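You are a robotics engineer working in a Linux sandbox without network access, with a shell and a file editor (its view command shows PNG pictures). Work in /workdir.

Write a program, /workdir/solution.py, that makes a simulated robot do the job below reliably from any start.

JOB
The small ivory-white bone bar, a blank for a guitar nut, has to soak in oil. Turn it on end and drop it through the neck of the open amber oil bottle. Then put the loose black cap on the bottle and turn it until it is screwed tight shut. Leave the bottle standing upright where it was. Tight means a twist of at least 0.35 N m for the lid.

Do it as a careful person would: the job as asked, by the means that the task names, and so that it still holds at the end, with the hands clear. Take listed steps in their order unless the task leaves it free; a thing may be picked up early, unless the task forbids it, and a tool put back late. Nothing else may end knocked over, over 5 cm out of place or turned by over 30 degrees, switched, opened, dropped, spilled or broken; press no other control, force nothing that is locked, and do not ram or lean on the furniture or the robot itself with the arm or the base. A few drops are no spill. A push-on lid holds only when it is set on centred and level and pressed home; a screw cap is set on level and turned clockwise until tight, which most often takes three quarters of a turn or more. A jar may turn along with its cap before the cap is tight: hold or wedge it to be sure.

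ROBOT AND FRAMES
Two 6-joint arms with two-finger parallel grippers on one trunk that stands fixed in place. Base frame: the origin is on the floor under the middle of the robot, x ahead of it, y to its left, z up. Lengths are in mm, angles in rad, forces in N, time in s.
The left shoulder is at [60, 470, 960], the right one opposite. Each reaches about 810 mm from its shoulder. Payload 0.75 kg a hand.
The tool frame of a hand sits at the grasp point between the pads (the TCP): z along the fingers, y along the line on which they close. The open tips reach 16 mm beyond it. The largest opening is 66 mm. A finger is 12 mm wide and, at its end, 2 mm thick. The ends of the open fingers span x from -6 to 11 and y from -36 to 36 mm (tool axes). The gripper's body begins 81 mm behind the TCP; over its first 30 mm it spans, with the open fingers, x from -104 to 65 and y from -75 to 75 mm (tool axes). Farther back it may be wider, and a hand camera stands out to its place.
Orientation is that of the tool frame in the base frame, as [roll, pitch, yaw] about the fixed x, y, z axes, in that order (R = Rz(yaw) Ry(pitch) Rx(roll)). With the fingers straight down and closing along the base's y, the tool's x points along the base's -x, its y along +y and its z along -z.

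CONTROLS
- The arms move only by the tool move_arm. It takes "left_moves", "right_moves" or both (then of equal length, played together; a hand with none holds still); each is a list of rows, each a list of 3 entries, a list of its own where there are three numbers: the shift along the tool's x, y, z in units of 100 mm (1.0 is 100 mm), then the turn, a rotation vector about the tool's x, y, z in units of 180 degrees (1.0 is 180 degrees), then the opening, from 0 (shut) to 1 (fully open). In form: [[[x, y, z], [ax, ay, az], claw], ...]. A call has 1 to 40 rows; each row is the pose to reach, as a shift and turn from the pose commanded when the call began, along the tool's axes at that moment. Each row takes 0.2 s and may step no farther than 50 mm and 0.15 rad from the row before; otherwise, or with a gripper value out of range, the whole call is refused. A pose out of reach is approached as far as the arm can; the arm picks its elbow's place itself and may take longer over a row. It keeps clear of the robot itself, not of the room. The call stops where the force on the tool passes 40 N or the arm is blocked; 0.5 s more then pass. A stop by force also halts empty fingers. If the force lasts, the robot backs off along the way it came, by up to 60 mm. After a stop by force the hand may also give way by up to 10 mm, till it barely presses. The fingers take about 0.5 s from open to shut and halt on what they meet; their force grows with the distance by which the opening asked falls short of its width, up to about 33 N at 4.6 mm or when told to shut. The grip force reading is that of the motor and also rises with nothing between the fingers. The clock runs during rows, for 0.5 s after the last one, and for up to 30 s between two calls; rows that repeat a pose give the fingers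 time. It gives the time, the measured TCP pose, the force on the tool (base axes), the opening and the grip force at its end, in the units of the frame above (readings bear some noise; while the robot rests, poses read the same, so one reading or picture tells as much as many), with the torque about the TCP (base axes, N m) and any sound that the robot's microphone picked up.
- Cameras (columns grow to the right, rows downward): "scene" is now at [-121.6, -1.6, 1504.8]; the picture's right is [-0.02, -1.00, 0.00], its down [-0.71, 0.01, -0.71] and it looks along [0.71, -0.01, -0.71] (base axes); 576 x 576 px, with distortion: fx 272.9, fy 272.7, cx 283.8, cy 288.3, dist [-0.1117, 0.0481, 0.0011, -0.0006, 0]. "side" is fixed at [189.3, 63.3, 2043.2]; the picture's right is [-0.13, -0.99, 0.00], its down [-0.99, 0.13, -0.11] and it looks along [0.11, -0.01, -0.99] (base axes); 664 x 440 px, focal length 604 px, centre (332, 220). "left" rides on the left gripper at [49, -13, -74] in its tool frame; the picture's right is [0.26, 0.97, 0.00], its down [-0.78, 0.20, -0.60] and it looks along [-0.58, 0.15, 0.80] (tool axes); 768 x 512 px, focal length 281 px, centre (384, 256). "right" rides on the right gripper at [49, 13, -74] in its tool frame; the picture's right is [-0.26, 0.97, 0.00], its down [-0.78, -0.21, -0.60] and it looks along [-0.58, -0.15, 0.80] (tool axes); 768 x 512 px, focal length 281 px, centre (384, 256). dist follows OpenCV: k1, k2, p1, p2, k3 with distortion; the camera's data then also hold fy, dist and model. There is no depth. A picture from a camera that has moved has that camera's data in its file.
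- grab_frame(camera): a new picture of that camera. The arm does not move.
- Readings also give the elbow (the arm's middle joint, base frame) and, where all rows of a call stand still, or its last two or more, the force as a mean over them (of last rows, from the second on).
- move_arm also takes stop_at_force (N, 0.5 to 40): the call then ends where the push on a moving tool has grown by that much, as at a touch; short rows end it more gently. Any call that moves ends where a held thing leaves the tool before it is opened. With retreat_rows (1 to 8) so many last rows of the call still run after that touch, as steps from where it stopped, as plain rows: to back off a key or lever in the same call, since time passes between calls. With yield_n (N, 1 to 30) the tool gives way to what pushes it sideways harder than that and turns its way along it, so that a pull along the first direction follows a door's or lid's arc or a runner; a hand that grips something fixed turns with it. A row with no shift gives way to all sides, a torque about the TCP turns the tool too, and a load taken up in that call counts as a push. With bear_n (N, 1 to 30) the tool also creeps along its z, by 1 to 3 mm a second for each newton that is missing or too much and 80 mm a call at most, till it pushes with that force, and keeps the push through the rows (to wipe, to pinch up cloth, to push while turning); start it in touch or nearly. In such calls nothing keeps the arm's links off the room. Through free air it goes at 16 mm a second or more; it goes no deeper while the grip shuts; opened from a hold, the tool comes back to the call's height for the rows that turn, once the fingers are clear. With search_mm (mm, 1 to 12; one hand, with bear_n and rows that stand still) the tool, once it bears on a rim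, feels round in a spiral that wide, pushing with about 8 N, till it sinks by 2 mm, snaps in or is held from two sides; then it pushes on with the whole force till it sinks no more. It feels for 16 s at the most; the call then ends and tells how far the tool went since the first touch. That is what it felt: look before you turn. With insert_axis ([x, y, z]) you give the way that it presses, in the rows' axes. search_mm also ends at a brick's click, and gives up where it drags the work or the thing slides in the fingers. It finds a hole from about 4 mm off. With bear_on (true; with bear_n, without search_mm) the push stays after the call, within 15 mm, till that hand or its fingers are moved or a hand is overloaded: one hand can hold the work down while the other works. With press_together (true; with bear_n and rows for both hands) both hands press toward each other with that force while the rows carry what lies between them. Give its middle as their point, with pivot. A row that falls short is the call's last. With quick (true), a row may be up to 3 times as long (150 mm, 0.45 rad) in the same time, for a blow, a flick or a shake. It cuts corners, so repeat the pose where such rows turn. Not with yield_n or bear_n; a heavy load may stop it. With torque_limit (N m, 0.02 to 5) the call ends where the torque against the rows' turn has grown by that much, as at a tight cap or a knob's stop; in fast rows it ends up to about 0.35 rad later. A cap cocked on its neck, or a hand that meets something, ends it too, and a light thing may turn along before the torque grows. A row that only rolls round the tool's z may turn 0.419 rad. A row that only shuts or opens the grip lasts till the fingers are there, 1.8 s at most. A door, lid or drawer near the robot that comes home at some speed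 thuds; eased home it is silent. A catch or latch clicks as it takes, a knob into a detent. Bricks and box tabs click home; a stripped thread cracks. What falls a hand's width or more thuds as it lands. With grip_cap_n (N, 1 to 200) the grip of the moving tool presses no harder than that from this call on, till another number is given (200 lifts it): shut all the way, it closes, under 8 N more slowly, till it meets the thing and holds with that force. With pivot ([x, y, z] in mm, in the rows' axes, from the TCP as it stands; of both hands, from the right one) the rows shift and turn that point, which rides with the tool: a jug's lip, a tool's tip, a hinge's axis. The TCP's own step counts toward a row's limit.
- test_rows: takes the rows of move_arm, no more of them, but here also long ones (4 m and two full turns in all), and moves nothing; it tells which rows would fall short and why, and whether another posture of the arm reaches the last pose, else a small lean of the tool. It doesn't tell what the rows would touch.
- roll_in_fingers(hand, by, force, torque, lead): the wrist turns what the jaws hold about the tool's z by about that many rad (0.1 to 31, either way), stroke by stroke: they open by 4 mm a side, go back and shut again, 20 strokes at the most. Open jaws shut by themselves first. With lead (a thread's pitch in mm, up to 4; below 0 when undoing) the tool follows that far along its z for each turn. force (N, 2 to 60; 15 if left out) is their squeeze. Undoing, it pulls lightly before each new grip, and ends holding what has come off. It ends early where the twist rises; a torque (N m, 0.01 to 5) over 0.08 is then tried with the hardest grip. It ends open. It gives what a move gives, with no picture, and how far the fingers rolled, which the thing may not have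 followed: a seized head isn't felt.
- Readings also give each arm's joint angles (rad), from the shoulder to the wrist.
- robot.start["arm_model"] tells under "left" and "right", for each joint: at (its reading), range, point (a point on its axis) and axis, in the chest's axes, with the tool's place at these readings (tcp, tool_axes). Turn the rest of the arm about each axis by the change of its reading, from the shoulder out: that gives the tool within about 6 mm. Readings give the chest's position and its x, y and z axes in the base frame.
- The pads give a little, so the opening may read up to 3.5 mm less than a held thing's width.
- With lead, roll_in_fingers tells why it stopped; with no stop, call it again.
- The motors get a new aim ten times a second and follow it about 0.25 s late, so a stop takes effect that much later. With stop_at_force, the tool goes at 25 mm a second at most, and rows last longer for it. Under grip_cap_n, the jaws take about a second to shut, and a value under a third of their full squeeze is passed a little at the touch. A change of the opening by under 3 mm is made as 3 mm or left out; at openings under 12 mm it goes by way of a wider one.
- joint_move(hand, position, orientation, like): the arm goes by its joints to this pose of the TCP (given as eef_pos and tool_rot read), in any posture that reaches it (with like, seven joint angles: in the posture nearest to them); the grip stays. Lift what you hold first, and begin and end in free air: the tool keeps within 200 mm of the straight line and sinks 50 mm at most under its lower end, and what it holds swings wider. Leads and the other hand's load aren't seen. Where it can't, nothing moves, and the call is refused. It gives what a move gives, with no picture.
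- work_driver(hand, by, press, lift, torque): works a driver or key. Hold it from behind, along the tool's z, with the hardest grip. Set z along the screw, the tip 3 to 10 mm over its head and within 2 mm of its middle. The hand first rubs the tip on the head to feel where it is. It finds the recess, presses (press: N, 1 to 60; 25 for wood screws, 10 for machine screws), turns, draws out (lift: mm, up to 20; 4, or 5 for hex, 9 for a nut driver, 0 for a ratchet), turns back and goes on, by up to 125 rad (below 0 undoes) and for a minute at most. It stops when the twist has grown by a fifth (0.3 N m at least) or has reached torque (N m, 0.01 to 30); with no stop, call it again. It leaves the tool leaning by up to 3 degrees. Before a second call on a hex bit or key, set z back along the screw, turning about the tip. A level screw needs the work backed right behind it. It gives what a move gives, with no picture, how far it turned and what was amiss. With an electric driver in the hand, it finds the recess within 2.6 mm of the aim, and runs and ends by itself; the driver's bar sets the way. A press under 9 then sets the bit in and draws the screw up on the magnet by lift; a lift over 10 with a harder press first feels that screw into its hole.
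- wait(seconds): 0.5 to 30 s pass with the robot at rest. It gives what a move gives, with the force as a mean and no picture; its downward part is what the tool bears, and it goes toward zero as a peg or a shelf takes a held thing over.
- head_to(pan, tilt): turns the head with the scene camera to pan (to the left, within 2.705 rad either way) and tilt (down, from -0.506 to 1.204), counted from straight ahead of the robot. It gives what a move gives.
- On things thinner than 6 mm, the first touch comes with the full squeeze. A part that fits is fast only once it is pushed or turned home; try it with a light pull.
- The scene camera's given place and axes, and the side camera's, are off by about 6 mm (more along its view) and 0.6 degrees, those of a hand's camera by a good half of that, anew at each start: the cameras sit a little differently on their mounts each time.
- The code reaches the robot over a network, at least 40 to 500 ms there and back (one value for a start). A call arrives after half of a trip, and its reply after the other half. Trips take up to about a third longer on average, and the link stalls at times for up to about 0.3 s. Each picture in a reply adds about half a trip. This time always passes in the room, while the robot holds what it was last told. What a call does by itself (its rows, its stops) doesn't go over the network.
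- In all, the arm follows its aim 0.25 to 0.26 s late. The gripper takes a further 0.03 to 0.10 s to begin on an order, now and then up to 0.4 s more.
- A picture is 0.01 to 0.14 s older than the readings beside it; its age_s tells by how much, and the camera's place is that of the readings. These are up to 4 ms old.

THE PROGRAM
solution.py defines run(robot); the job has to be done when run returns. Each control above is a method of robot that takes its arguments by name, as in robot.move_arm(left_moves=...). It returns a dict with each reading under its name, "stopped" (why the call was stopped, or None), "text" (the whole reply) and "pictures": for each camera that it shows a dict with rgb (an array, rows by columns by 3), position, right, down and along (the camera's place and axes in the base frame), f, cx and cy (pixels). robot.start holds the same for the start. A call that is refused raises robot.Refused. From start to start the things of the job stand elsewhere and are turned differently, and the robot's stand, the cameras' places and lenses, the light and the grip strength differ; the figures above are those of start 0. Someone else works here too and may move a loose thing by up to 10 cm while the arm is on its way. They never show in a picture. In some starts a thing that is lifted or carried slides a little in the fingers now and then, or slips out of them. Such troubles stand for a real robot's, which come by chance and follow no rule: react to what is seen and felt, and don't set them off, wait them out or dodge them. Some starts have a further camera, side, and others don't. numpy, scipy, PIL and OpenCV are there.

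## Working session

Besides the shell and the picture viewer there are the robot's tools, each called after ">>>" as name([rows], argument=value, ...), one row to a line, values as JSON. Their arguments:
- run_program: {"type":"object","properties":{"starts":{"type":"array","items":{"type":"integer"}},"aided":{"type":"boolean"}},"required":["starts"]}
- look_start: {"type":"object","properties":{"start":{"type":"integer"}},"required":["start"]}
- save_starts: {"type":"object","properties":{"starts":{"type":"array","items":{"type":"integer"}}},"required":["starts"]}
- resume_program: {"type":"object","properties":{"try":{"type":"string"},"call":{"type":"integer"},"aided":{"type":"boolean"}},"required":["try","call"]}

Start 0 reads:
time_s: 0.0
left_eef_pos: [300.2, 469.9, 1158.1]
left_tool_rot: [3.14, -0.007, -3.14]
left_wrist_force: [-0.5, -0.3, -0.8]
left_wrist_torque: [-0.01, -0.03, -0.01]
left_gripper_width: 66.0
left_gripper_force: 0.1
left_joint angles: [0.002, -0.337, 0.0, 1.587, -0.002, 1.901, 0.002]
left_elbow: [16.9, 469.9, 1262.8]
right_eef_pos: [300.4, -469.7, 1158.5]
right_tool_rot: [3.14, -0.005, 3.138]
right_wrist_force: [0.3, -0.5, -0.7]
right_wrist_torque: [-0.05, 0.01, -0.01]
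right_gripper_width: 66.0
right_gripper_force: 0.0
right_joint angles: [0.0, -0.337, 0.0, 1.583, 0.002, 1.901, 0.002]
right_elbow: [17.2, -470.1, 1262.9]
chest position: [-0.2, -0.1, 960.1]
chest axes: [[1.0, 0.0, 0.0], [0.0, 1.0, 0.0], [0.0, 0.0, 1.0]]
head pan, tilt: [-0.017, 0.787]
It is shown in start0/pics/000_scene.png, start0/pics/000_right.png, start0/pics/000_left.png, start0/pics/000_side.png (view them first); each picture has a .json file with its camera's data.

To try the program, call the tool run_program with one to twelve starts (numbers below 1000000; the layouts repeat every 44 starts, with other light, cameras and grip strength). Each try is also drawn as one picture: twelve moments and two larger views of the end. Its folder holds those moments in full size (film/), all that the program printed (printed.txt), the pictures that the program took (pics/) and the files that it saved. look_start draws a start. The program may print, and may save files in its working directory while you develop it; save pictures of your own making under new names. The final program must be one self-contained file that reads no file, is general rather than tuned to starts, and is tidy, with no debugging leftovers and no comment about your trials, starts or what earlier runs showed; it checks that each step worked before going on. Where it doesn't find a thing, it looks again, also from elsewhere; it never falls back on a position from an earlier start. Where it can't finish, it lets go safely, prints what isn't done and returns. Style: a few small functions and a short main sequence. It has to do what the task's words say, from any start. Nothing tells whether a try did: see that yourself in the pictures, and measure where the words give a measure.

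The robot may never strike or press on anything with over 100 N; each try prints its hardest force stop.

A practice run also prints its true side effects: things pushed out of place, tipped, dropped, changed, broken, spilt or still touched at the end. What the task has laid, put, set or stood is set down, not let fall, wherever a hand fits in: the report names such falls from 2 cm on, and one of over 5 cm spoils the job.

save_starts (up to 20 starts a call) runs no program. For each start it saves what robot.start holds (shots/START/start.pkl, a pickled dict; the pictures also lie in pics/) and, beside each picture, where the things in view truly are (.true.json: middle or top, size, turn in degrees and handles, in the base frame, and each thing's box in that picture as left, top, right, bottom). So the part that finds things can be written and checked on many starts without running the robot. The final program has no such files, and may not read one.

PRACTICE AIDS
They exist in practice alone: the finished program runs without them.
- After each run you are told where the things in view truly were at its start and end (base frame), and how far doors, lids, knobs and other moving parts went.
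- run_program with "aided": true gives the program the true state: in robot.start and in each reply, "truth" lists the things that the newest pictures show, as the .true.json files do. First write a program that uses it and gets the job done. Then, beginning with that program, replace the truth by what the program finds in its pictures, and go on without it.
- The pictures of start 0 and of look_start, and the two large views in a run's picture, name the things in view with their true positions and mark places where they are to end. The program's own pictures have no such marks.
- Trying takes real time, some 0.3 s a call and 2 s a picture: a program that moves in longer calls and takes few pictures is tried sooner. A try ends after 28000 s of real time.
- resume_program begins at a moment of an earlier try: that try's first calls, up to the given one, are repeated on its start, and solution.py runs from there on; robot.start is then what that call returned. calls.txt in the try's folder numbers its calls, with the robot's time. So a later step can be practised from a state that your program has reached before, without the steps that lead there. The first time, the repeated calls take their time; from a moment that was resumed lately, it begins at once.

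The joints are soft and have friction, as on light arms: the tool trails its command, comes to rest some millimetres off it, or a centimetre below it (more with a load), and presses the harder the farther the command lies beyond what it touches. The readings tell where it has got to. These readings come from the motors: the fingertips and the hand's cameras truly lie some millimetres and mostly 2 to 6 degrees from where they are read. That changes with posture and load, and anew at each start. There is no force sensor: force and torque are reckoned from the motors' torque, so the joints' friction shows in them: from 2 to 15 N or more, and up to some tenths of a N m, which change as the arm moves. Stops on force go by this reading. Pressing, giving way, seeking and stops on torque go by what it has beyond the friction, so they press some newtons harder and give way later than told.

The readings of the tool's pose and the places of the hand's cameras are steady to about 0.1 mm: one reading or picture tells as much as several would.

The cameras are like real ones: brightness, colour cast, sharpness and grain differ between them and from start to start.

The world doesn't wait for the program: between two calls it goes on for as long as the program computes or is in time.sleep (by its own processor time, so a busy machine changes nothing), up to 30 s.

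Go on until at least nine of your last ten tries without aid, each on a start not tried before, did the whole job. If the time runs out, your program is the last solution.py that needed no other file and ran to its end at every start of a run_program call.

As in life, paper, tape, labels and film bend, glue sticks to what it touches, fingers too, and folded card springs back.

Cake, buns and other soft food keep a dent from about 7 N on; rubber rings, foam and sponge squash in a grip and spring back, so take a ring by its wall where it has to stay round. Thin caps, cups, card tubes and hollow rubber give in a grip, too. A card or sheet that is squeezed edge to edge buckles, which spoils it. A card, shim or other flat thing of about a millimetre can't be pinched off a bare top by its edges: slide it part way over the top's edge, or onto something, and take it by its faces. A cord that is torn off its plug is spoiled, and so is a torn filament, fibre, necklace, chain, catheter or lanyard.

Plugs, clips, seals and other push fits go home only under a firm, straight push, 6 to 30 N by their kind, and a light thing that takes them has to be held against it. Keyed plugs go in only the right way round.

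```bash
cd /workdir; ls -laR . | head -50; cat start0/pics/*.json; nproc; python3 -V
```

```text
.:
total 16
drwxr-xr-x  4 agent agent 4096 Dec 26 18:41 .
drwxr-xr-x 22 root  root  4096 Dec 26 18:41 ..
drwxr-xr-x  2 agent agent 4096 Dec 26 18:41 pics
drwxr-xr-x  3 agent agent 4096 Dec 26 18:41 start0

./pics:
total 8
drwxr-xr-x 2 agent agent 4096 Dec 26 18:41 .
drwxr-xr-x 4 agent agent 4096 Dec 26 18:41 ..

./start0:
total 12
drwxr-xr-x 3 agent agent 4096 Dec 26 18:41 .
drwxr-xr-x 4 agent agent 4096 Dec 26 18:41 ..
drwxr-xr-x 2 agent agent 4096 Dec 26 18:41 pics

./start0/pics:
total 1924
drwxr-xr-x 2 agent agent   4096 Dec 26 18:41 .
drwxr-xr-x 3 agent agent   4096 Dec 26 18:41 ..
-rw-r--r-- 1 agent agent    194 Jan  1  1970 000_left.json
-rw-r--r-- 1 agent agent 515023 Jan  1  1970 000_left.png
-rw-r--r-- 1 agent agent    195 Jan  1  1970 000_right.json
-rw-r--r-- 1 agent agent 514030 Jan  1  1970 000_right.png
-rw-r--r-- 1 agent agent    274 Jan  1  1970 000_scene.json
-rw-r--r-- 1 agent agent 455344 Jan  1  1970 000_scene.png
-rw-r--r-- 1 agent agent    196 Jan  1  1970 000_side.json
-rw-r--r-- 1 agent agent 450817 Jan  1  1970 000_side.png
{"position": [251.9, 456.9, 1233.2], "right": [-0.2559, 0.9667, 0.0043], "down": [0.7798, 0.2038, 0.592], "along": [0.5714, 0.1548, -0.806], "f": 280.8, "cx": 384.0, "cy": 256.0, "age_s": 0.032}{"position": [251.9, -456.3, 1232.4], "right": [0.26, 0.9656, 0.0007], "down": [0.7777, -0.2099, 0.5926], "along": [0.5724, -0.1535, -0.8055], "f": 280.8, "cx": 384.0, "cy": 256.0, "age_s": 0.03}{"position": [-121.6, -1.6, 1504.8], "right": [-0.0178, -0.9998, 0.0], "down": [-0.708, 0.0126, -0.7061], "along": [0.706, -0.0126, -0.7081], "f": 272.9, "cx": 283.8, "cy": 288.3, "fy": 272.7, "dist": [-0.1117, 0.0481, 0.0011, -0.0006, 0], "model":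 "radial", "age_s": 0.039}{"position": [189.3, 63.3, 2043.2], "right": [-0.1322, -0.9912, 0.0], "down": [-0.9856, 0.1314, -0.1065], "along": [0.1055, -0.0141, -0.9943], "f": 604.4, "cx": 332.0, "cy": 220.0, "age_s": 0.063}2
Python 3.13.15
```

View /workdir/start0/pics/000_scene.png

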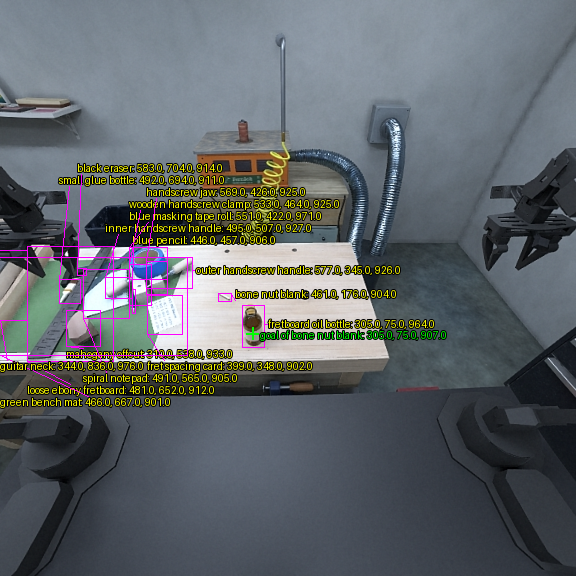

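View /workdir/start0/pics/000_right.png

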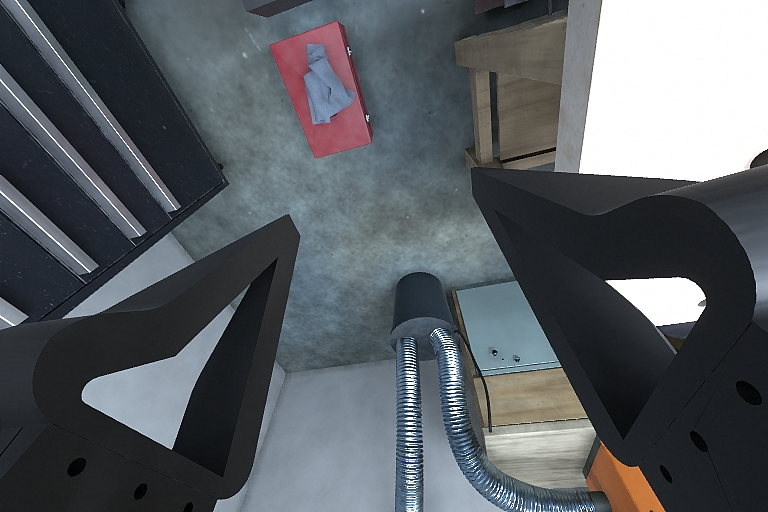

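View /workdir/start0/pics/000_left.png

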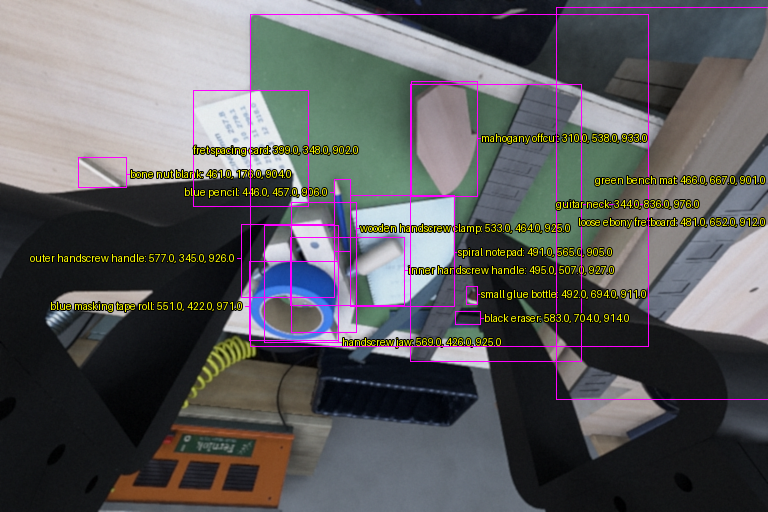

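View /workdir/start0/pics/000_side.png

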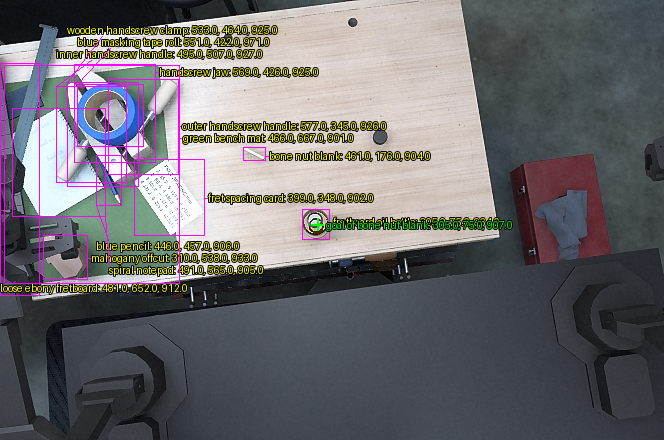

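>>> save_starts(starts=[0,1,2,3,4,5,6,7,8,9,10,11,12,13,14,15,16,17,18,19])

```text
shots/0: start.pkl, pics/000_scene.true.json, pics/000_right.true.json, pics/000_left.true.json, pics/000_side.true.json
shots/1: start.pkl, pics/000_scene.true.json, pics/000_right.true.json, pics/000_left.true.json, pics/000_side.true.json
shots/2: start.pkl, pics/000_scene.true.json, pics/000_right.true.json, pics/000_left.true.json, pics/000_side.true.json
shots/3: start.pkl, pics/000_scene.true.json, pics/000_right.true.json, pics/000_left.true.json, pics/000_side.true.json
shots/4: start.pkl, pics/000_scene.true.json, pics/000_right.true.json, pics/000_left.true.json, pics/000_side.true.json
shots/5: start.pkl, pics/000_scene.true.json, pics/000_right.true.json, pics/000_left.true.json, pics/000_side.true.json
shots/6: start.pkl, pics/000_scene.true.json, pics/000_right.true.json, pics/000_left.true.json, pics/000_side.true.json
shots/7: start.pkl, pics/000_scene.true.json, pics/000_right.true.json, pics/000_left.true.json, pics/000_side.true.json
shots/8: start.pkl, pics/000_scene.true.json, pics/000_right.true.json, pics/000_left.true.json, pics/000_side.true.json
shots/9: start.pkl, pics/000_scene.true.json, pics/000_right.true.json, pics/000_left.true.json, pics/000_side.true.json
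shots/10: start.pkl, pics/000_scene.true.json, pics/000_right.true.json, pics/000_left.true.json, pics/000_side.true.json
shots/11: start.pkl, pics/000_scene.true.json, pics/000_right.true.json, pics/000_left.true.json, pics/000_side.true.json
shots/12: start.pkl, pics/000_scene.true.json, pics/000_right.true.json, pics/000_left.true.json, pics/000_side.true.json
shots/13: start.pkl, pics/000_scene.true.json, pics/000_right.true.json, pics/000_left.true.json, pics/000_side.true.json
shots/14: start.pkl, pics/000_scene.true.json, pics/000_right.true.json, pics/000_left.true.json, pics/000_side.true.json
shots/15: start.pkl, pics/000_scene.true.json, pics/000_right.true.json, pics/000_left.true.json, pics/000_side.true.json
shots/16: start.pkl, pics/000_scene.true.json, pics/000_right.true.json, pics/000_left.true.json, pics/000_side.true.json
shots/17: start.pkl, pics/000_scene.true.json, pics/000_right.true.json, pics/000_left.true.json, pics/000_side.true.json
shots/18: start.pkl, pics/000_scene.true.json, pics/000_right.true.json, pics/000_left.true.json, pics/000_side.true.json
shots/19: start.pkl, pics/000_scene.true.json, pics/000_right.true.json, pics/000_left.true.json, pics/000_side.true.json
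```

```bash
cd /workdir; ls -R shots | head -40; ls pics | head; cat shots/0/pics/*scene*.true.json
```

```text
shots:
0
1
10
11
12
13
14
15
16
17
18
19
2
3
4
5
6
7
8
9

shots/0:
pics
start.pkl

shots/0/pics:
000_left.json
000_left.png
000_left.true.json
000_right.json
000_right.png
000_right.true.json
000_scene.json
000_scene.png
000_scene.true.json
000_side.json
000_side.png
000_side.true.json

{"time_s": 0.0, "things": [{"name": "bone nut blank", "centre": [461.0, 176.0, 904.0], "size": [44.0, 5.0, 9.0], "yaw": -125.0, "tilt": 0, "foot_top_z": [900.0, 909.0], "box": [218, 293, 231, 301]}, {"name": "fretboard oil bottle", "centre": [305.0, 75.0, 964.0], "size": [48.0, 48.0, 128.0], "yaw": 159.0, "tilt": 0, "foot_top_z": [900.0, 1028.0], "box": [242, 305, 264, 347]}, {"name": "mahogany offcut", "centre": [310.0, 538.0, 933.0], "size": [95.0, 57.0, 61.0], "yaw": -135.0, "tilt": 0, "foot_top_z": [902.0, 963.0], "box": [66, 310, 100, 346]}, {"name": "blue pencil", "centre": [446.0, 457.0, 906.0], "size": [107.0, 9.0, 8.0], "yaw": -162.0, "tilt": 0, "foot_top_z": [902.0, 910.0], "box": [132, 289, 135, 313]}, {"name": "fret spacing card", "centre": [399.0, 348.0, 902.0], "size": [127.0, 76.0, 0.0], "yaw": -152.0, "tilt": 0, "foot_top_z": [902.0, 903.0], "box": [147, 295, 182, 334]}, {"name": "inner handscrew handle", "centre": [495.0, 507.0, 927.0], "handles": [[478.0, 520.0, 927.0]], "moves": "turns", "axis": [-0.77, 0.64, 0.01], "pivot": [521.0, 485.0, 927.0], "now": -0.0, "shut_open": [0.0, 360.0], "box": [105, 277, 132, 298]}, {"name": "blue masking tape roll", "centre": [551.0, 422.0, 971.0], "size": [104.0, 104.0, 48.0], "yaw": -90.0, "tilt": 0, "foot_top_z": [946.0, 995.0], "box": [129, 247, 167, 279]}, {"name": "wooden handscrew clamp", "centre": [533.0, 464.0, 925.0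], "size": [207.0, 37.0, 44.0], "yaw": -153.0, "tilt": 0, "foot_top_z": [902.0, 947.0], "box": [129, 264, 151, 305]}, {"name": "spiral notepad", "centre": [491.0, 565.0, 905.0], "size": [183.0, 132.0, 6.0], "yaw": -156.0, "tilt": 0, "foot_top_z": [902.0, 908.0], "box": [83, 269, 129, 318]}, {"name": "loose ebony fretboard", "centre": [481.0, 652.0, 912.0], "size": [470.0, 59.0, 6.0], "yaw": -177.0, "tilt": 2, "foot_top_z": [902.0, 923.0], "box": [27, 246, 113, 361]}, {"name": "handscrew jaw", "centre": [569.0, 426.0, 925.0], "moves": "turns", "axis": [0.0, -0.01, 1.0], "pivot": [585.0, 433.0, 924.0], "now": -0.0, "shut_open": [-12.0, 38.0], "box": [146, 261, 167, 294]}, {"name": "green bench mat", "centre": [466.0, 667.0, 901.0], "size": [650.0, 398.0, 2.0], "yaw": -90.0, "tilt": 0, "foot_top_z": [900.0, 902.0], "box": [-10, 257, 187, 355]}, {"name": "outer handscrew handle", "centre": [577.0, 345.0, 926.0], "handles": [[593.0, 331.0, 925.0]], "moves": "turns", "axis": [0.77, -0.64, -0.01], "pivot": [551.0, 366.0, 926.0], "now": -0.0, "shut_open": [0.0, 360.0], "box": [146, 257, 192, 288]}, {"name": "small glue bottle", "centre": [492.0, 694.0, 911.0], "size": [104.0, 25.0, 17.0], "yaw": -178.0, "tilt": 0, "foot_top_z": [902.0, 920.0], "box": [59, 279, 80, 303]}, {"name": "guitar neck", "centre": [344.0, 836.0, 976.0], "size": [686.0, 73.0, 50.0], "yaw": 18.0, "tilt": 0, "foot_top_z": [950.0, 1001.0], "box": [-13, 250, 27, 320]}, {"name": "black eraser", "centre": [583.0, 704.0, 914.0], "size": [40.0, 20.0, 12.0], "yaw": -84.0, "tilt": 0, "foot_top_z": [908.0, 920.0], "box": [77, 268, 86, 275]}]}
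```

>>> save_starts(starts=[20,21,22,23,24,25,26,27,28,29,30,31,32,33,34,35,36,37,38,39])

```text
shots/20: start.pkl, pics/000_scene.true.json, pics/000_right.true.json, pics/000_left.true.json, pics/000_side.true.json
shots/21: start.pkl, pics/000_scene.true.json, pics/000_right.true.json, pics/000_left.true.json, pics/000_side.true.json
shots/22: start.pkl, pics/000_scene.true.json, pics/000_right.true.json, pics/000_left.true.json, pics/000_side.true.json
shots/23: start.pkl, pics/000_scene.true.json, pics/000_right.true.json, pics/000_left.true.json, pics/000_side.true.json
shots/24: start.pkl, pics/000_scene.true.json, pics/000_right.true.json, pics/000_left.true.json, pics/000_side.true.json
shots/25: start.pkl, pics/000_scene.true.json, pics/000_right.true.json, pics/000_left.true.json, pics/000_side.true.json
shots/26: start.pkl, pics/000_scene.true.json, pics/000_right.true.json, pics/000_left.true.json, pics/000_side.true.json
shots/27: start.pkl, pics/000_scene.true.json, pics/000_right.true.json, pics/000_left.true.json, pics/000_side.true.json
shots/28: start.pkl, pics/000_scene.true.json, pics/000_right.true.json, pics/000_left.true.json, pics/000_side.true.json
shots/29: start.pkl, pics/000_scene.true.json, pics/000_right.true.json, pics/000_left.true.json, pics/000_side.true.json
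shots/30: start.pkl, pics/000_scene.true.json, pics/000_right.true.json, pics/000_left.true.json, pics/000_side.true.json
shots/31: start.pkl, pics/000_scene.true.json, pics/000_right.true.json, pics/000_left.true.json, pics/000_side.true.json
shots/32: start.pkl, pics/000_scene.true.json, pics/000_right.true.json, pics/000_left.true.json, pics/000_side.true.json
shots/33: start.pkl, pics/000_scene.true.json, pics/000_right.true.json, pics/000_left.true.json, pics/000_side.true.json
shots/34: start.pkl, pics/000_scene.true.json, pics/000_right.true.json, pics/000_left.true.json, pics/000_side.true.json
shots/35: start.pkl, pics/000_scene.true.json, pics/000_right.true.json, pics/000_left.true.json, pics/000_side.true.json
shots/36: start.pkl, pics/000_scene.true.json, pics/000_right.true.json, pics/000_left.true.json, pics/000_side.true.json
shots/37: start.pkl, pics/000_scene.true.json, pics/000_right.true.json, pics/000_left.true.json, pics/000_side.true.json
shots/38: start.pkl, pics/000_scene.true.json, pics/000_right.true.json, pics/000_left.true.json, pics/000_side.true.json
shots/39: start.pkl, pics/000_scene.true.json, pics/000_right.true.json, pics/000_left.true.json, pics/000_side.true.json
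```

```bash
cd /workdir; cat > t0.py <<'E'
import pickle, json, glob, numpy as np
s=pickle.load(open('shots/0/start.pkl','rb'))
for k,v in s.items():
    if k=='pictures':
        for c,p in v.items(): print(c,{a:(b if a!='rgb' else b.shape) for a,b in p.items()})
    else: print(k,repr(v))
names={}
for i in range(40):
    th={}
    for f in glob.glob(f'shots/{i}/pics/*.true.json'):
        for t in json.load(open(f))['things']: th[t['name']]=t
    for n in th: names[n]=names.get(n,0)+1
    s=pickle.load(open(f'shots/{i}/start.pkl','rb'))
    print(i,list(s['pictures']), s['chest position'] if 'chest position' in s else None, s['left_eef_pos'])
    for n,t in th.items():
        if 'bone' in n or 'oil' in n or 'cap' in n: print('   ',{k:v for k,v in t.items() if k!='box'})
print(names)
E
python3 t0.py
```

```text
stopped None
text 'time_s: 0.0\nleft_eef_pos: [300.2, 469.9, 1158.1]\nleft_tool_rot: [3.14, -0.007, -3.14]\nleft_wrist_force: [-0.5, -0.3, -0.8]\nleft_wrist_torque: [-0.01, -0.03, -0.01]\nleft_gripper_width: 66.0\nleft_gripper_force: 0.1\nleft_joint angles: [0.002, -0.337, 0.0, 1.587, -0.002, 1.901, 0.002]\nleft_elbow: [16.9, 469.9, 1262.8]\nright_eef_pos: [300.4, -469.7, 1158.5]\nright_tool_rot: [3.14, -0.005, 3.138]\nright_wrist_force: [0.3, -0.5, -0.7]\nright_wrist_torque: [-0.05, 0.01, -0.01]\nright_gripper_width: 66.0\nright_gripper_force: 0.0\nright_joint angles: [0.0, -0.337, 0.0, 1.583, 0.002, 1.901, 0.002]\nright_elbow: [17.2, -470.1, 1262.9]\nchest position: [-0.2, -0.1, 960.1]\nchest axes: [[1.0, 0.0, 0.0], [0.0, 1.0, 0.0], [0.0, 0.0, 1.0]]\nhead pan, tilt: [-0.017, 0.787]'
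time_s 0.0
left_eef_pos [300.2, 469.9, 1158.1]
left_tool_rot [3.14, -0.007, -3.14]
left_wrist_force [-0.5, -0.3, -0.8]
left_wrist_torque [-0.01, -0.03, -0.01]
left_gripper_width 66.0
left_gripper_force 0.1
left_joint angles [0.002, -0.337, 0.0, 1.587, -0.002, 1.901, 0.002]
left_elbow [16.9, 469.9, 1262.8]
right_eef_pos [300.4, -469.7, 1158.5]
right_tool_rot [3.14, -0.005, 3.138]
right_wrist_force [0.3, -0.5, -0.7]
right_wrist_torque [-0.05, 0.01, -0.01]
right_gripper_width 66.0
right_gripper_force 0.0
right_joint angles [0.0, -0.337, 0.0, 1.583, 0.002, 1.901, 0.002]
right_elbow [17.2, -470.1, 1262.9]
chest position [-0.2, -0.1, 960.1]
chest axes [[1.0, 0.0, 0.0], [0.0, 1.0, 0.0], [0.0, 0.0, 1.0]]
head pan, tilt [-0.017, 0.787]
scene {'position': array([-121.6,   -1.6, 1504.8]), 'right': array([-0.0178, -0.9998,  0.    ]), 'down': array([-0.708 ,  0.0126, -0.7061]), 'along': array([ 0.706 , -0.0126, -0.7081]), 'f': 272.9, 'cx': 283.8, 'cy': 288.3, 'fy': 272.7, 'dist': array([-0.1117,  0.0481,  0.0011, -0.0006,  0.    ]), 'model': 'radial', 'age_s': 0.039, 'rgb': (576, 576, 3)}
right {'position': array([ 251.9, -456.3, 1232.4]), 'right': array([2.600e-01, 9.656e-01, 7.000e-04]), 'down': array([ 0.7777, -0.2099,  0.5926]), 'along': array([ 0.5724, -0.1535, -0.8055]), 'f': 280.8, 'cx': 384.0, 'cy': 256.0, 'age_s': 0.03, 'rgb': (512, 768, 3)}
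left {'position': array([ 251.9,  456.9, 1233.2]), 'right': array([-0.2559,  0.9667,  0.0043]), 'down': array([0.7798, 0.2038, 0.592 ]), 'along': array([ 0.5714,  0.1548, -0.806 ]), 'f': 280.8, 'cx': 384.0, 'cy': 256.0, 'age_s': 0.032, 'rgb': (512, 768, 3)}
side {'position': array([ 189.3,   63.3, 2043.2]), 'right': array([-0.1322, -0.9912,  0.    ]), 'down': array([-0.9856,  0.1314, -0.1065]), 'along': array([ 0.1055, -0.0141, -0.9943]), 'f': 604.4, 'cx': 332.0, 'cy': 220.0, 'age_s': 0.063, 'rgb': (440, 664, 3)}
arm_model {'left': {'at': [0.00209, -0.33667, 0.0, 1.58563, -0.00192, 1.90066, 0.00175], 'range': [[-3.05433, 3.05433], [-1.81514, 1.22173], [0.0, 0.0], [0.03491, 3.10669], [-3.05433, 3.05433], [-1.8326, 2.19911], [-3.05433, 3.05433]], 'point': [[60.0, 470.0, -48.0], [60.0, 470.0, 0.0], [60.0, 470.0, 0.0], [17.1, 470.1, 302.8], [206.9, 469.7, 366.1], [301.7, 469.5, 397.7], [300.9, 469.7, 293.0]], 'axis': [[0.0, 0.0, -1.0], [0.0021, 1.0, 0.0], [0.0, 0.0, 0.0], [0.0021, 1.0, 0.0], [-0.9487, 0.002, -0.3162], [0.0015, 1.0, 0.0018], [0.0081, -0.0018, 1.0]], 'slides': [False, False, False, False, False, False, False], 'tcp': [300.2, 469.9, 198.0], 'tool_axes': [[-1.0, -0.001, 0.0073], [-0.001, 1.0, 0.0018], [-0.0073, 0.0018, -1.0]]}, 'right': {'at': [-0.00035, -0.33702, 0.0, 1.58371, 0.00157, 1.90084, 0.00244], 'range': [[-3.05433, 3.05433], [-1.81514, 1.22173], [0.0, 0.0], [0.03491, 3.10669], [-3.05433, 3.05433], [-1.8326, 2.19911], [-3.05433, 3.05433]], 'point': [[60.0, -470.0, -48.1], [60.0, -470.0, 0.0], [60.0, -470.0, 0.0], [17.0, -470.0, 302.8], [206.6, -470.1, 366.5], [301.4, -470.1, 398.3], [300.8, -469.9, 293.6]], 'axis': [[0.0, 0.0, 1.0], [0.0004, 1.0, 0.0], [0.0, 0.0, 0.0], [0.0004, 1.0, 0.0], [0.9479, -0.0004, 0.3184], [-0.0001, 1.0, 0.0015], [-0.006, 0.0015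, -1.0]], 'slides': [False, False, False, False, False, False, False], 'tcp': [300.3, -469.8, 198.6], 'tool_axes': [[-1.0, 0.0032, 0.0052], [0.0033, 1.0, 0.0015], [-0.0052, 0.0015, -1.0]]}}
0 ['scene', 'right', 'left', 'side'] [-0.2, -0.1, 960.1] [300.2, 469.9, 1158.1]
    {'name': 'bone nut blank', 'centre': [461.0, 176.0, 904.0], 'size': [44.0, 5.0, 9.0], 'yaw': -125.0, 'tilt': 0, 'foot_top_z': [900.0, 909.0]}
    {'name': 'fretboard oil bottle', 'centre': [305.0, 75.0, 964.0], 'size': [48.0, 48.0, 128.0], 'yaw': 159.0, 'tilt': 0, 'foot_top_z': [900.0, 1028.0]}
1 ['scene', 'right', 'left', 'side'] [0.1, -0.2, 959.9] [300.5, 470.3, 1157.8]
    {'name': 'bone nut blank', 'centre': [386.0, 63.0, 904.0], 'size': [44.0, 5.0, 9.0], 'yaw': -40.0, 'tilt': 0, 'foot_top_z': [900.0, 909.0]}
    {'name': 'fretboard oil bottle', 'centre': [473.0, 5.0, 964.0], 'size': [48.0, 48.0, 128.0], 'yaw': 22.0, 'tilt': 0, 'foot_top_z': [900.0, 1028.0]}
2 ['scene', 'right', 'left', 'side'] [-0.1, -0.1, 960.1] [300.3, 469.7, 1158.4]
    {'name': 'bone nut blank', 'centre': [331.0, 130.0, 904.0], 'size': [44.0, 5.0, 9.0], 'yaw': -42.0, 'tilt': 0, 'foot_top_z': [900.0, 909.0]}
    {'name': 'fretboard oil bottle', 'centre': [495.0, 11.0, 964.0], 'size': [48.0, 48.0, 128.0], 'yaw': -77.0, 'tilt': 0, 'foot_top_z': [900.0, 1028.0]}
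3 ['scene', 'right', 'left', 'side'] [0.0, 0.0, 959.9] [300.1, 470.5, 1158.1]
    {'name': 'bone nut blank', 'centre': [419.0, 168.0, 904.0], 'size': [44.0, 5.0, 9.0], 'yaw': -73.0, 'tilt': 0, 'foot_top_z': [900.0, 909.0]}
    {'name': 'fretboard oil bottle', 'centre': [456.0, 73.0, 964.0], 'size': [48.0, 48.0, 128.0], 'yaw': -23.0, 'tilt': 0, 'foot_top_z': [900.0, 1028.0]}
4 ['scene', 'right', 'left', 'side'] [0.1, 0.0, 960.0] [300.3, 470.2, 1158.6]
    {'name': 'bone nut blank', 'centre': [652.0, 117.0, 904.0], 'size': [44.0, 5.0, 9.0], 'yaw': -45.0, 'tilt': 0, 'foot_top_z': [900.0, 909.0]}
    {'name': 'fretboard oil bottle', 'centre': [461.0, 90.0, 964.0], 'size': [48.0, 48.0, 128.0], 'yaw': 108.0, 'tilt': 0, 'foot_top_z': [900.0, 1028.0]}
5 ['scene', 'right', 'left', 'side'] [0.0, 0.1, 960.0] [300.2, 469.6, 1158.4]
    {'name': 'bone nut blank', 'centre': [550.0, 148.0, 904.0], 'size': [44.0, 5.0, 9.0], 'yaw': -80.0, 'tilt': 0, 'foot_top_z': [900.0, 909.0]}
    {'name': 'fretboard oil bottle', 'centre': [484.0, 33.0, 964.0], 'size': [48.0, 48.0, 128.0], 'yaw': 163.0, 'tilt': 0, 'foot_top_z': [900.0, 1028.0]}
6 ['scene', 'right', 'left', 'side'] [0.1, -0.2, 959.9] [300.1, 470.0, 1158.3]
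    {'name': 'bone nut blank', 'centre': [375.0, 2.0, 904.0], 'size': [44.0, 5.0, 9.0], 'yaw': 179.0, 'tilt': 0, 'foot_top_z': [900.0, 909.0]}
    {'name': 'fretboard oil bottle', 'centre': [308.0, 41.0, 964.0], 'size': [48.0, 48.0, 128.0], 'yaw': -64.0, 'tilt': 0, 'foot_top_z': [900.0, 1028.0]}
7 ['scene', 'right', 'left', 'side'] [-0.1, 0.3, 959.9] [300.2, 470.0, 1158.0]
    {'name': 'bone nut blank', 'centre': [555.0, 92.0, 904.0], 'size': [44.0, 5.0, 9.0], 'yaw': -12.0, 'tilt': 0, 'foot_top_z': [900.0, 909.0]}
    {'name': 'fretboard oil bottle', 'centre': [394.0, -5.0, 964.0], 'size': [48.0, 48.0, 128.0], 'yaw': 104.0, 'tilt': 0, 'foot_top_z': [900.0, 1028.0]}
8 ['scene', 'right', 'left', 'side'] [0.0, -0.1, 960.0] [300.2, 469.8, 1158.0]
    {'name': 'bone nut blank', 'centre': [301.0, -27.0, 904.0], 'size': [44.0, 5.0, 9.0], 'yaw': -36.0, 'tilt': 0, 'foot_top_z': [900.0, 909.0]}
    {'name': 'fretboard oil bottle', 'centre': [413.0, 139.0, 964.0], 'size': [48.0, 48.0, 128.0], 'yaw': 170.0, 'tilt': 0, 'foot_top_z': [900.0, 1028.0]}
9 ['scene', 'right', 'left', 'side'] [0.1, 0.1, 959.9] [300.2, 469.9, 1157.9]
    {'name': 'bone nut blank', 'centre': [458.0, 213.0, 904.0], 'size': [44.0, 5.0, 9.0], 'yaw': 128.0, 'tilt': 0, 'foot_top_z': [900.0, 909.0]}
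    {'name': 'fretboard oil bottle', 'centre': [297.0, -45.0, 964.0], 'size': [48.0, 48.0, 128.0], 'yaw': 78.0, 'tilt': 0, 'foot_top_z': [900.0, 1028.0]}
10 ['scene', 'right', 'left', 'side'] [-0.2, -0.1, 960.0] [300.5, 470.0, 1158.0]
    {'name': 'bone nut blank', 'centre': [587.0, 156.0, 904.0], 'size': [44.0, 5.0, 9.0], 'yaw': 127.0, 'tilt': 0, 'foot_top_z': [900.0, 909.0]}
    {'name': 'fretboard oil bottle', 'centre': [580.0, -119.0, 964.0], 'size': [48.0, 48.0, 128.0], 'yaw': 150.0, 'tilt': 0, 'foot_top_z': [900.0, 1028.0]}
11 ['scene', 'right', 'left', 'side'] [0.1, -0.0, 960.0] [300.4, 470.3, 1158.4]
    {'name': 'bone nut blank', 'centre': [302.0, 86.0, 904.0], 'size': [44.0, 5.0, 9.0], 'yaw': -152.0, 'tilt': 0, 'foot_top_z': [900.0, 909.0]}
    {'name': 'fretboard oil bottle', 'centre': [506.0, 101.0, 964.0], 'size': [48.0, 48.0, 128.0], 'yaw': 92.0, 'tilt': 0, 'foot_top_z': [900.0, 1028.0]}
12 ['scene', 'right', 'left', 'side'] [0.1, 0.2, 959.8] [245.6, 154.4, 1214.3]
    {'name': 'bone nut blank', 'centre': [523.0, 75.0, 904.0], 'size': [44.0, 5.0, 9.0], 'yaw': -46.0, 'tilt': 0, 'foot_top_z': [900.0, 909.0]}
    {'name': 'fretboard oil bottle', 'centre': [567.0, 154.0, 964.0], 'size': [48.0, 48.0, 128.0], 'yaw': -129.0, 'tilt': 0, 'foot_top_z': [900.0, 1028.0]}
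13 ['scene', 'right', 'left', 'side'] [0.1, 0.1, 959.9] [278.2, 219.5, 1215.9]
    {'name': 'bone nut blank', 'centre': [563.0, 198.0, 904.0], 'size': [44.0, 5.0, 9.0], 'yaw': 2.0, 'tilt': 0, 'foot_top_z': [900.0, 909.0]}
    {'name': 'fretboard oil bottle', 'centre': [615.0, 119.0, 964.0], 'size': [48.0, 48.0, 128.0], 'yaw': 119.0, 'tilt': 0, 'foot_top_z': [900.0, 1028.0]}
14 ['scene', 'right', 'left', 'side'] [-0.0, -0.2, 959.9] [300.2, 469.9, 1157.9]
    {'name': 'bone nut blank', 'centre': [424.0, 163.0, 904.0], 'size': [44.0, 5.0, 9.0], 'yaw': -126.0, 'tilt': 0, 'foot_top_z': [900.0, 909.0]}
    {'name': 'fretboard oil bottle', 'centre': [485.0, 22.0, 964.0], 'size': [48.0, 48.0, 128.0], 'yaw': -167.0, 'tilt': 0, 'foot_top_z': [900.0, 1028.0]}
15 ['scene', 'right', 'left', 'side'] [0.1, -0.0, 959.9] [276.2, 222.6, 1215.2]
    {'name': 'bone nut blank', 'centre': [363.0, 142.0, 904.0], 'size': [44.0, 5.0, 9.0], 'yaw': 77.0, 'tilt': 0, 'foot_top_z': [900.0, 909.0]}
    {'name': 'fretboard oil bottle', 'centre': [642.0, 188.0, 964.0], 'size': [48.0, 48.0, 128.0], 'yaw': 76.0, 'tilt': 0, 'foot_top_z': [900.0, 1028.0]}
16 ['scene', 'right', 'left', 'side'] [-0.1, 0.1, 960.1] [300.4, 469.8, 1158.2]
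    {'name': 'bone nut blank', 'centre': [482.0, 61.0, 904.0], 'size': [44.0, 5.0, 9.0], 'yaw': 122.0, 'tilt': 0, 'foot_top_z': [900.0, 909.0]}
    {'name': 'fretboard oil bottle', 'centre': [420.0, 52.0, 964.0], 'size': [48.0, 48.0, 128.0], 'yaw': -133.0, 'tilt': 0, 'foot_top_z': [900.0, 1028.0]}
17 ['scene', 'right', 'left', 'side'] [-0.1, 0.0, 960.1] [300.7, 470.2, 1157.8]
    {'name': 'bone nut blank', 'centre': [528.0, -48.0, 904.0], 'size': [44.0, 5.0, 9.0], 'yaw': 41.0, 'tilt': 0, 'foot_top_z': [900.0, 909.0]}
    {'name': 'fretboard oil bottle', 'centre': [628.0, 132.0, 964.0], 'size': [48.0, 48.0, 128.0], 'yaw': -45.0, 'tilt': 0, 'foot_top_z': [900.0, 1028.0]}
18 ['scene', 'right', 'left', 'side'] [0.2, 0.0, 960.1] [300.8, 470.4, 1157.9]
    {'name': 'bone nut blank', 'centre': [337.0, 78.0, 904.0], 'size': [44.0, 5.0, 9.0], 'yaw': 179.0, 'tilt': 0, 'foot_top_z': [900.0, 909.0]}
    {'name': 'fretboard oil bottle', 'centre': [542.0, -112.0, 964.0], 'size': [48.0, 48.0, 128.0], 'yaw': 105.0, 'tilt': 0, 'foot_top_z': [900.0, 1028.0]}
19 ['scene', 'right', 'left', 'side'] [0.0, -0.1, 960.1] [300.4, 470.2, 1158.0]
    {'name': 'bone nut blank', 'centre': [388.0, 227.0, 904.0], 'size': [44.0, 5.0, 9.0], 'yaw': 107.0, 'tilt': 0, 'foot_top_z': [900.0, 909.0]}
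    {'name': 'fretboard oil bottle', 'centre': [518.0, 33.0, 964.0], 'size': [48.0, 48.0, 128.0], 'yaw': 67.0, 'tilt': 0, 'foot_top_z': [900.0, 1028.0]}
20 ['scene', 'right', 'left', 'side'] [-0.0, -0.0, 959.9] [300.4, 469.9, 1157.9]
    {'name': 'bone nut blank', 'centre': [596.0, -218.0, 904.0], 'size': [44.0, 5.0, 9.0], 'yaw': 119.0, 'tilt': 0, 'foot_top_z': [900.0, 909.0]}
    {'name': 'fretboard oil bottle', 'centre': [382.0, -132.0, 964.0], 'size': [48.0, 48.0, 128.0], 'yaw': 124.0, 'tilt': 0, 'foot_top_z': [900.0, 1028.0]}
21 ['scene', 'right', 'left', 'side'] [-0.1, 0.0, 960.1] [300.4, 470.1, 1157.9]
    {'name': 'bone nut blank', 'centre': [371.0, 44.0, 904.0], 'size': [44.0, 5.0, 9.0], 'yaw': 109.0, 'tilt': 0, 'foot_top_z': [900.0, 909.0]}
    {'name': 'fretboard oil bottle', 'centre': [519.0, 7.0, 964.0], 'size': [48.0, 48.0, 128.0], 'yaw': -143.0, 'tilt': 0, 'foot_top_z': [900.0, 1028.0]}
22 ['scene', 'right', 'left', 'side'] [0.0, -0.1, 959.9] [300.4, 470.0, 1157.9]
    {'name': 'bone nut blank', 'centre': [430.0, 121.0, 904.0], 'size': [44.0, 5.0, 9.0], 'yaw': -5.0, 'tilt': 0, 'foot_top_z': [900.0, 909.0]}
    {'name': 'fretboard oil bottle', 'centre': [372.0, -5.0, 964.0], 'size': [48.0, 48.0, 128.0], 'yaw': -31.0, 'tilt': 0, 'foot_top_z': [900.0, 1028.0]}
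23 ['scene', 'right', 'left', 'side'] [0.0, -0.2, 960.0] [300.1, 469.9, 1158.2]
    {'name': 'bone nut blank', 'centre': [561.0, 105.0, 904.0], 'size': [44.0, 5.0, 9.0], 'yaw': 56.0, 'tilt': 0, 'foot_top_z': [900.0, 909.0]}
    {'name': 'fretboard oil bottle', 'centre': [540.0, 28.0, 964.0], 'size': [48.0, 48.0, 128.0], 'yaw': 124.0, 'tilt': 0, 'foot_top_z': [900.0, 1028.0]}
24 ['scene', 'right', 'left', 'side'] [0.0, 0.0, 959.9] [286.1, 209.9, 1215.3]
    {'name': 'bone nut blank', 'centre': [398.0, 127.0, 904.0], 'size': [44.0, 5.0, 9.0], 'yaw': 81.0, 'tilt': 0, 'foot_top_z': [900.0, 909.0]}
    {'name': 'fretboard oil bottle', 'centre': [610.0, 127.0, 964.0], 'size': [48.0, 48.0, 128.0], 'yaw': 96.0, 'tilt': 0, 'foot_top_z': [900.0, 1028.0]}
25 ['scene', 'right', 'left', 'side'] [-0.2, 0.1, 959.9] [300.4, 470.4, 1157.6]
    {'name': 'bone nut blank', 'centre': [417.0, 115.0, 904.0], 'size': [44.0, 5.0, 9.0], 'yaw': -104.0, 'tilt': 0, 'foot_top_z': [900.0, 909.0]}
    {'name': 'fretboard oil bottle', 'centre': [499.0, -65.0, 964.0], 'size': [48.0, 48.0, 128.0], 'yaw': -118.0, 'tilt': 0, 'foot_top_z': [900.0, 1028.0]}
26 ['scene', 'right', 'left', 'side'] [0.2, 0.0, 960.0] [300.2, 470.1, 1157.9]
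    {'name': 'bone nut blank', 'centre': [300.0, -31.0, 904.0], 'size': [44.0, 5.0, 9.0], 'yaw': -179.0, 'tilt': 0, 'foot_top_z': [900.0, 909.0]}
    {'name': 'fretboard oil bottle', 'centre': [490.0, -25.0, 964.0], 'size': [48.0, 48.0, 128.0], 'yaw': 52.0, 'tilt': 0, 'foot_top_z': [900.0, 1028.0]}
27 ['scene', 'right', 'left', 'side'] [0.1, 0.1, 960.2] [300.1, 469.6, 1158.4]
    {'name': 'bone nut blank', 'centre': [641.0, 193.0, 904.0], 'size': [44.0, 5.0, 9.0], 'yaw': -47.0, 'tilt': 0, 'foot_top_z': [900.0, 909.0]}
    {'name': 'fretboard oil bottle', 'centre': [518.0, 82.0, 964.0], 'size': [48.0, 48.0, 128.0], 'yaw': 173.0, 'tilt': 0, 'foot_top_z': [900.0, 1028.0]}
28 ['scene', 'right', 'left', 'side'] [0.1, -0.0, 960.0] [299.9, 470.4, 1158.1]
    {'name': 'bone nut blank', 'centre': [413.0, -260.0, 904.0], 'size': [44.0, 5.0, 9.0], 'yaw': 3.0, 'tilt': 0, 'foot_top_z': [900.0, 909.0]}
    {'name': 'fretboard oil bottle', 'centre': [342.0, -188.0, 964.0], 'size': [48.0, 48.0, 128.0], 'yaw': -99.0, 'tilt': 0, 'foot_top_z': [900.0, 1028.0]}
29 ['scene', 'right', 'left', 'side'] [0.0, 0.0, 960.1] [300.3, 470.5, 1158.5]
    {'name': 'bone nut blank', 'centre': [504.0, 44.0, 904.0], 'size': [44.0, 5.0, 9.0], 'yaw': 90.0, 'tilt': 0, 'foot_top_z': [900.0, 909.0]}
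    {'name': 'fretboard oil bottle', 'centre': [573.0, 64.0, 964.0], 'size': [48.0, 48.0, 128.0], 'yaw': 120.0, 'tilt': 0, 'foot_top_z': [900.0, 1028.0]}
30 ['scene', 'right', 'left', 'side'] [-0.0, -0.0, 960.0] [300.2, 470.0, 1158.3]
    {'name': 'bone nut blank', 'centre': [317.0, 197.0, 904.0], 'size': [44.0, 5.0, 9.0], 'yaw': 163.0, 'tilt': 0, 'foot_top_z': [900.0, 909.0]}
    {'name': 'fretboard oil bottle', 'centre': [302.0, 78.0, 964.0], 'size': [48.0, 48.0, 128.0], 'yaw': -114.0, 'tilt': 0, 'foot_top_z': [900.0, 1028.0]}
31 ['scene', 'right', 'left', 'side'] [0.1, 0.0, 960.0] [300.2, 470.1, 1158.2]
    {'name': 'bone nut blank', 'centre': [445.0, 125.0, 904.0], 'size': [44.0, 5.0, 9.0], 'yaw': 101.0, 'tilt': 0, 'foot_top_z': [900.0, 909.0]}
    {'name': 'fretboard oil bottle', 'centre': [359.0, -17.0, 964.0], 'size': [48.0, 48.0, 128.0], 'yaw': 2.0, 'tilt': 0, 'foot_top_z': [900.0, 1028.0]}
32 ['scene', 'right', 'left', 'side'] [-0.1, 0.1, 960.0] [282.8, 214.8, 1215.6]
    {'name': 'bone nut blank', 'centre': [442.0, 121.0, 904.0], 'size': [44.0, 5.0, 9.0], 'yaw': 104.0, 'tilt': 0, 'foot_top_z': [900.0, 909.0]}
    {'name': 'fretboard oil bottle', 'centre': [525.0, 143.0, 964.0], 'size': [48.0, 48.0, 128.0], 'yaw': 73.0, 'tilt': 0, 'foot_top_z': [900.0, 1028.0]}
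33 ['scene', 'right', 'left', 'side'] [0.0, 0.1, 959.9] [300.6, 469.6, 1158.0]
    {'name': 'bone nut blank', 'centre': [426.0, 157.0, 904.0], 'size': [44.0, 5.0, 9.0], 'yaw': -35.0, 'tilt': 0, 'foot_top_z': [900.0, 909.0]}
    {'name': 'fretboard oil bottle', 'centre': [400.0, -102.0, 964.0], 'size': [48.0, 48.0, 128.0], 'yaw': 112.0, 'tilt': 0, 'foot_top_z': [900.0, 1028.0]}
34 ['scene', 'right', 'left', 'side'] [0.2, 0.0, 960.0] [300.3, 470.2, 1158.5]
    {'name': 'bone nut blank', 'centre': [316.0, 197.0, 904.0], 'size': [44.0, 5.0, 9.0], 'yaw': -19.0, 'tilt': 0, 'foot_top_z': [900.0, 909.0]}
    {'name': 'fretboard oil bottle', 'centre': [486.0, 96.0, 964.0], 'size': [48.0, 48.0, 128.0], 'yaw': 83.0, 'tilt': 0, 'foot_top_z': [900.0, 1028.0]}
35 ['scene', 'right', 'left', 'side'] [0.1, 0.0, 959.8] [300.4, 469.9, 1157.9]
    {'name': 'bone nut blank', 'centre': [294.0, 74.0, 904.0], 'size': [44.0, 5.0, 9.0], 'yaw': 62.0, 'tilt': 0, 'foot_top_z': [900.0, 909.0]}
    {'name': 'fretboard oil bottle', 'centre': [348.0, -167.0, 964.0], 'size': [48.0, 48.0, 128.0], 'yaw': -84.0, 'tilt': 0, 'foot_top_z': [900.0, 1028.0]}
36 ['scene', 'right', 'left', 'side'] [-0.1, -0.0, 960.1] [300.1, 470.3, 1157.9]
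    {'name': 'bone nut blank', 'centre': [536.0, 132.0, 904.0], 'size': [44.0, 5.0, 9.0], 'yaw': 179.0, 'tilt': 0, 'foot_top_z': [900.0, 909.0]}
    {'name': 'fretboard oil bottle', 'centre': [402.0, 79.0, 964.0], 'size': [48.0, 48.0, 128.0], 'yaw': -131.0, 'tilt': 0, 'foot_top_z': [900.0, 1028.0]}
37 ['scene', 'right', 'left', 'side'] [-0.0, 0.0, 959.9] [295.2, 196.4, 1215.0]
    {'name': 'bone nut blank', 'centre': [376.0, 258.0, 904.0], 'size': [44.0, 5.0, 9.0], 'yaw': 22.0, 'tilt': 0, 'foot_top_z': [900.0, 909.0]}
    {'name': 'fretboard oil bottle', 'centre': [619.0, 154.0, 964.0], 'size': [48.0, 48.0, 128.0], 'yaw': -157.0, 'tilt': 0, 'foot_top_z': [900.0, 1028.0]}
38 ['scene', 'right', 'left', 'side'] [0.1, -0.1, 959.9] [278.1, 220.2, 1216.1]
    {'name': 'bone nut blank', 'centre': [372.0, 177.0, 904.0], 'size': [44.0, 5.0, 9.0], 'yaw': 103.0, 'tilt': 0, 'foot_top_z': [900.0, 909.0]}
    {'name': 'fretboard oil bottle', 'centre': [396.0, 99.0, 964.0], 'size': [48.0, 48.0, 128.0], 'yaw': -57.0, 'tilt': 0, 'foot_top_z': [900.0, 1028.0]}
39 ['scene', 'right', 'left', 'side'] [0.1, -0.2, 959.9] [300.6, 470.5, 1158.3]
    {'name': 'bone nut blank', 'centre': [607.0, 115.0, 904.0], 'size': [44.0, 5.0, 9.0], 'yaw': 84.0, 'tilt': 0, 'foot_top_z': [900.0, 909.0]}
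    {'name': 'fretboard oil bottle', 'centre': [434.0, 58.0, 964.0], 'size': [48.0, 48.0, 128.0], 'yaw': 18.0, 'tilt': 0, 'foot_top_z': [900.0, 1028.0]}
{'bone nut blank': 40, 'fretboard oil bottle': 40, 'mahogany offcut': 33, 'blue pencil': 32, 'fret spacing card': 38, 'inner handscrew handle': 32, 'blue masking tape roll': 36, 'wooden handscrew clamp': 32, 'spiral notepad': 31, 'loose ebony fretboard': 31, 'handscrew jaw': 34, 'green bench mat': 31, 'outer handscrew handle': 25, 'small glue bottle': 31, 'guitar neck': 29, 'black eraser': 26, 'try square': 6, 'lid': 8}
```

>>> save_starts(starts=[40,41,42,43,44,45,46,47,48,49,50,51,52,53,54,55,56,57,58,59])

```text
shots/40: start.pkl, pics/000_scene.true.json, pics/000_right.true.json, pics/000_left.true.json, pics/000_side.true.json
shots/41: start.pkl, pics/000_scene.true.json, pics/000_right.true.json, pics/000_left.true.json, pics/000_side.true.json
shots/42: start.pkl, pics/000_scene.true.json, pics/000_right.true.json, pics/000_left.true.json, pics/000_side.true.json
shots/43: start.pkl, pics/000_scene.true.json, pics/000_right.true.json, pics/000_left.true.json, pics/000_side.true.json
shots/44: start.pkl, pics/000_scene.true.json, pics/000_right.true.json, pics/000_left.true.json, pics/000_side.true.json
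shots/45: start.pkl, pics/000_scene.true.json, pics/000_right.true.json, pics/000_left.true.json, pics/000_side.true.json
shots/46: start.pkl, pics/000_scene.true.json, pics/000_right.true.json, pics/000_left.true.json, pics/000_side.true.json
shots/47: start.pkl, pics/000_scene.true.json, pics/000_right.true.json, pics/000_left.true.json, pics/000_side.true.json
shots/48: start.pkl, pics/000_scene.true.json, pics/000_right.true.json, pics/000_left.true.json, pics/000_side.true.json
shots/49: start.pkl, pics/000_scene.true.json, pics/000_right.true.json, pics/000_left.true.json, pics/000_side.true.json
shots/50: start.pkl, pics/000_scene.true.json, pics/000_right.true.json, pics/000_left.true.json, pics/000_side.true.json
shots/51: start.pkl, pics/000_scene.true.json, pics/000_right.true.json, pics/000_left.true.json, pics/000_side.true.json
shots/52: start.pkl, pics/000_scene.true.json, pics/000_right.true.json, pics/000_left.true.json, pics/000_side.true.json
shots/53: start.pkl, pics/000_scene.true.json, pics/000_right.true.json, pics/000_left.true.json, pics/000_side.true.json
shots/54: start.pkl, pics/000_scene.true.json, pics/000_right.true.json, pics/000_left.true.json, pics/000_side.true.json
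shots/55: start.pkl, pics/000_scene.true.json, pics/000_right.true.json, pics/000_left.true.json, pics/000_side.true.json
shots/56: start.pkl, pics/000_scene.true.json, pics/000_right.true.json, pics/000_left.true.json, pics/000_side.true.json
shots/57: start.pkl, pics/000_scene.true.json, pics/000_right.true.json, pics/000_left.true.json, pics/000_side.true.json
shots/58: start.pkl, pics/000_scene.true.json, pics/000_right.true.json, pics/000_left.true.json, pics/000_side.true.json
shots/59: start.pkl, pics/000_scene.true.json, pics/000_right.true.json, pics/000_left.true.json, pics/000_side.true.json
```

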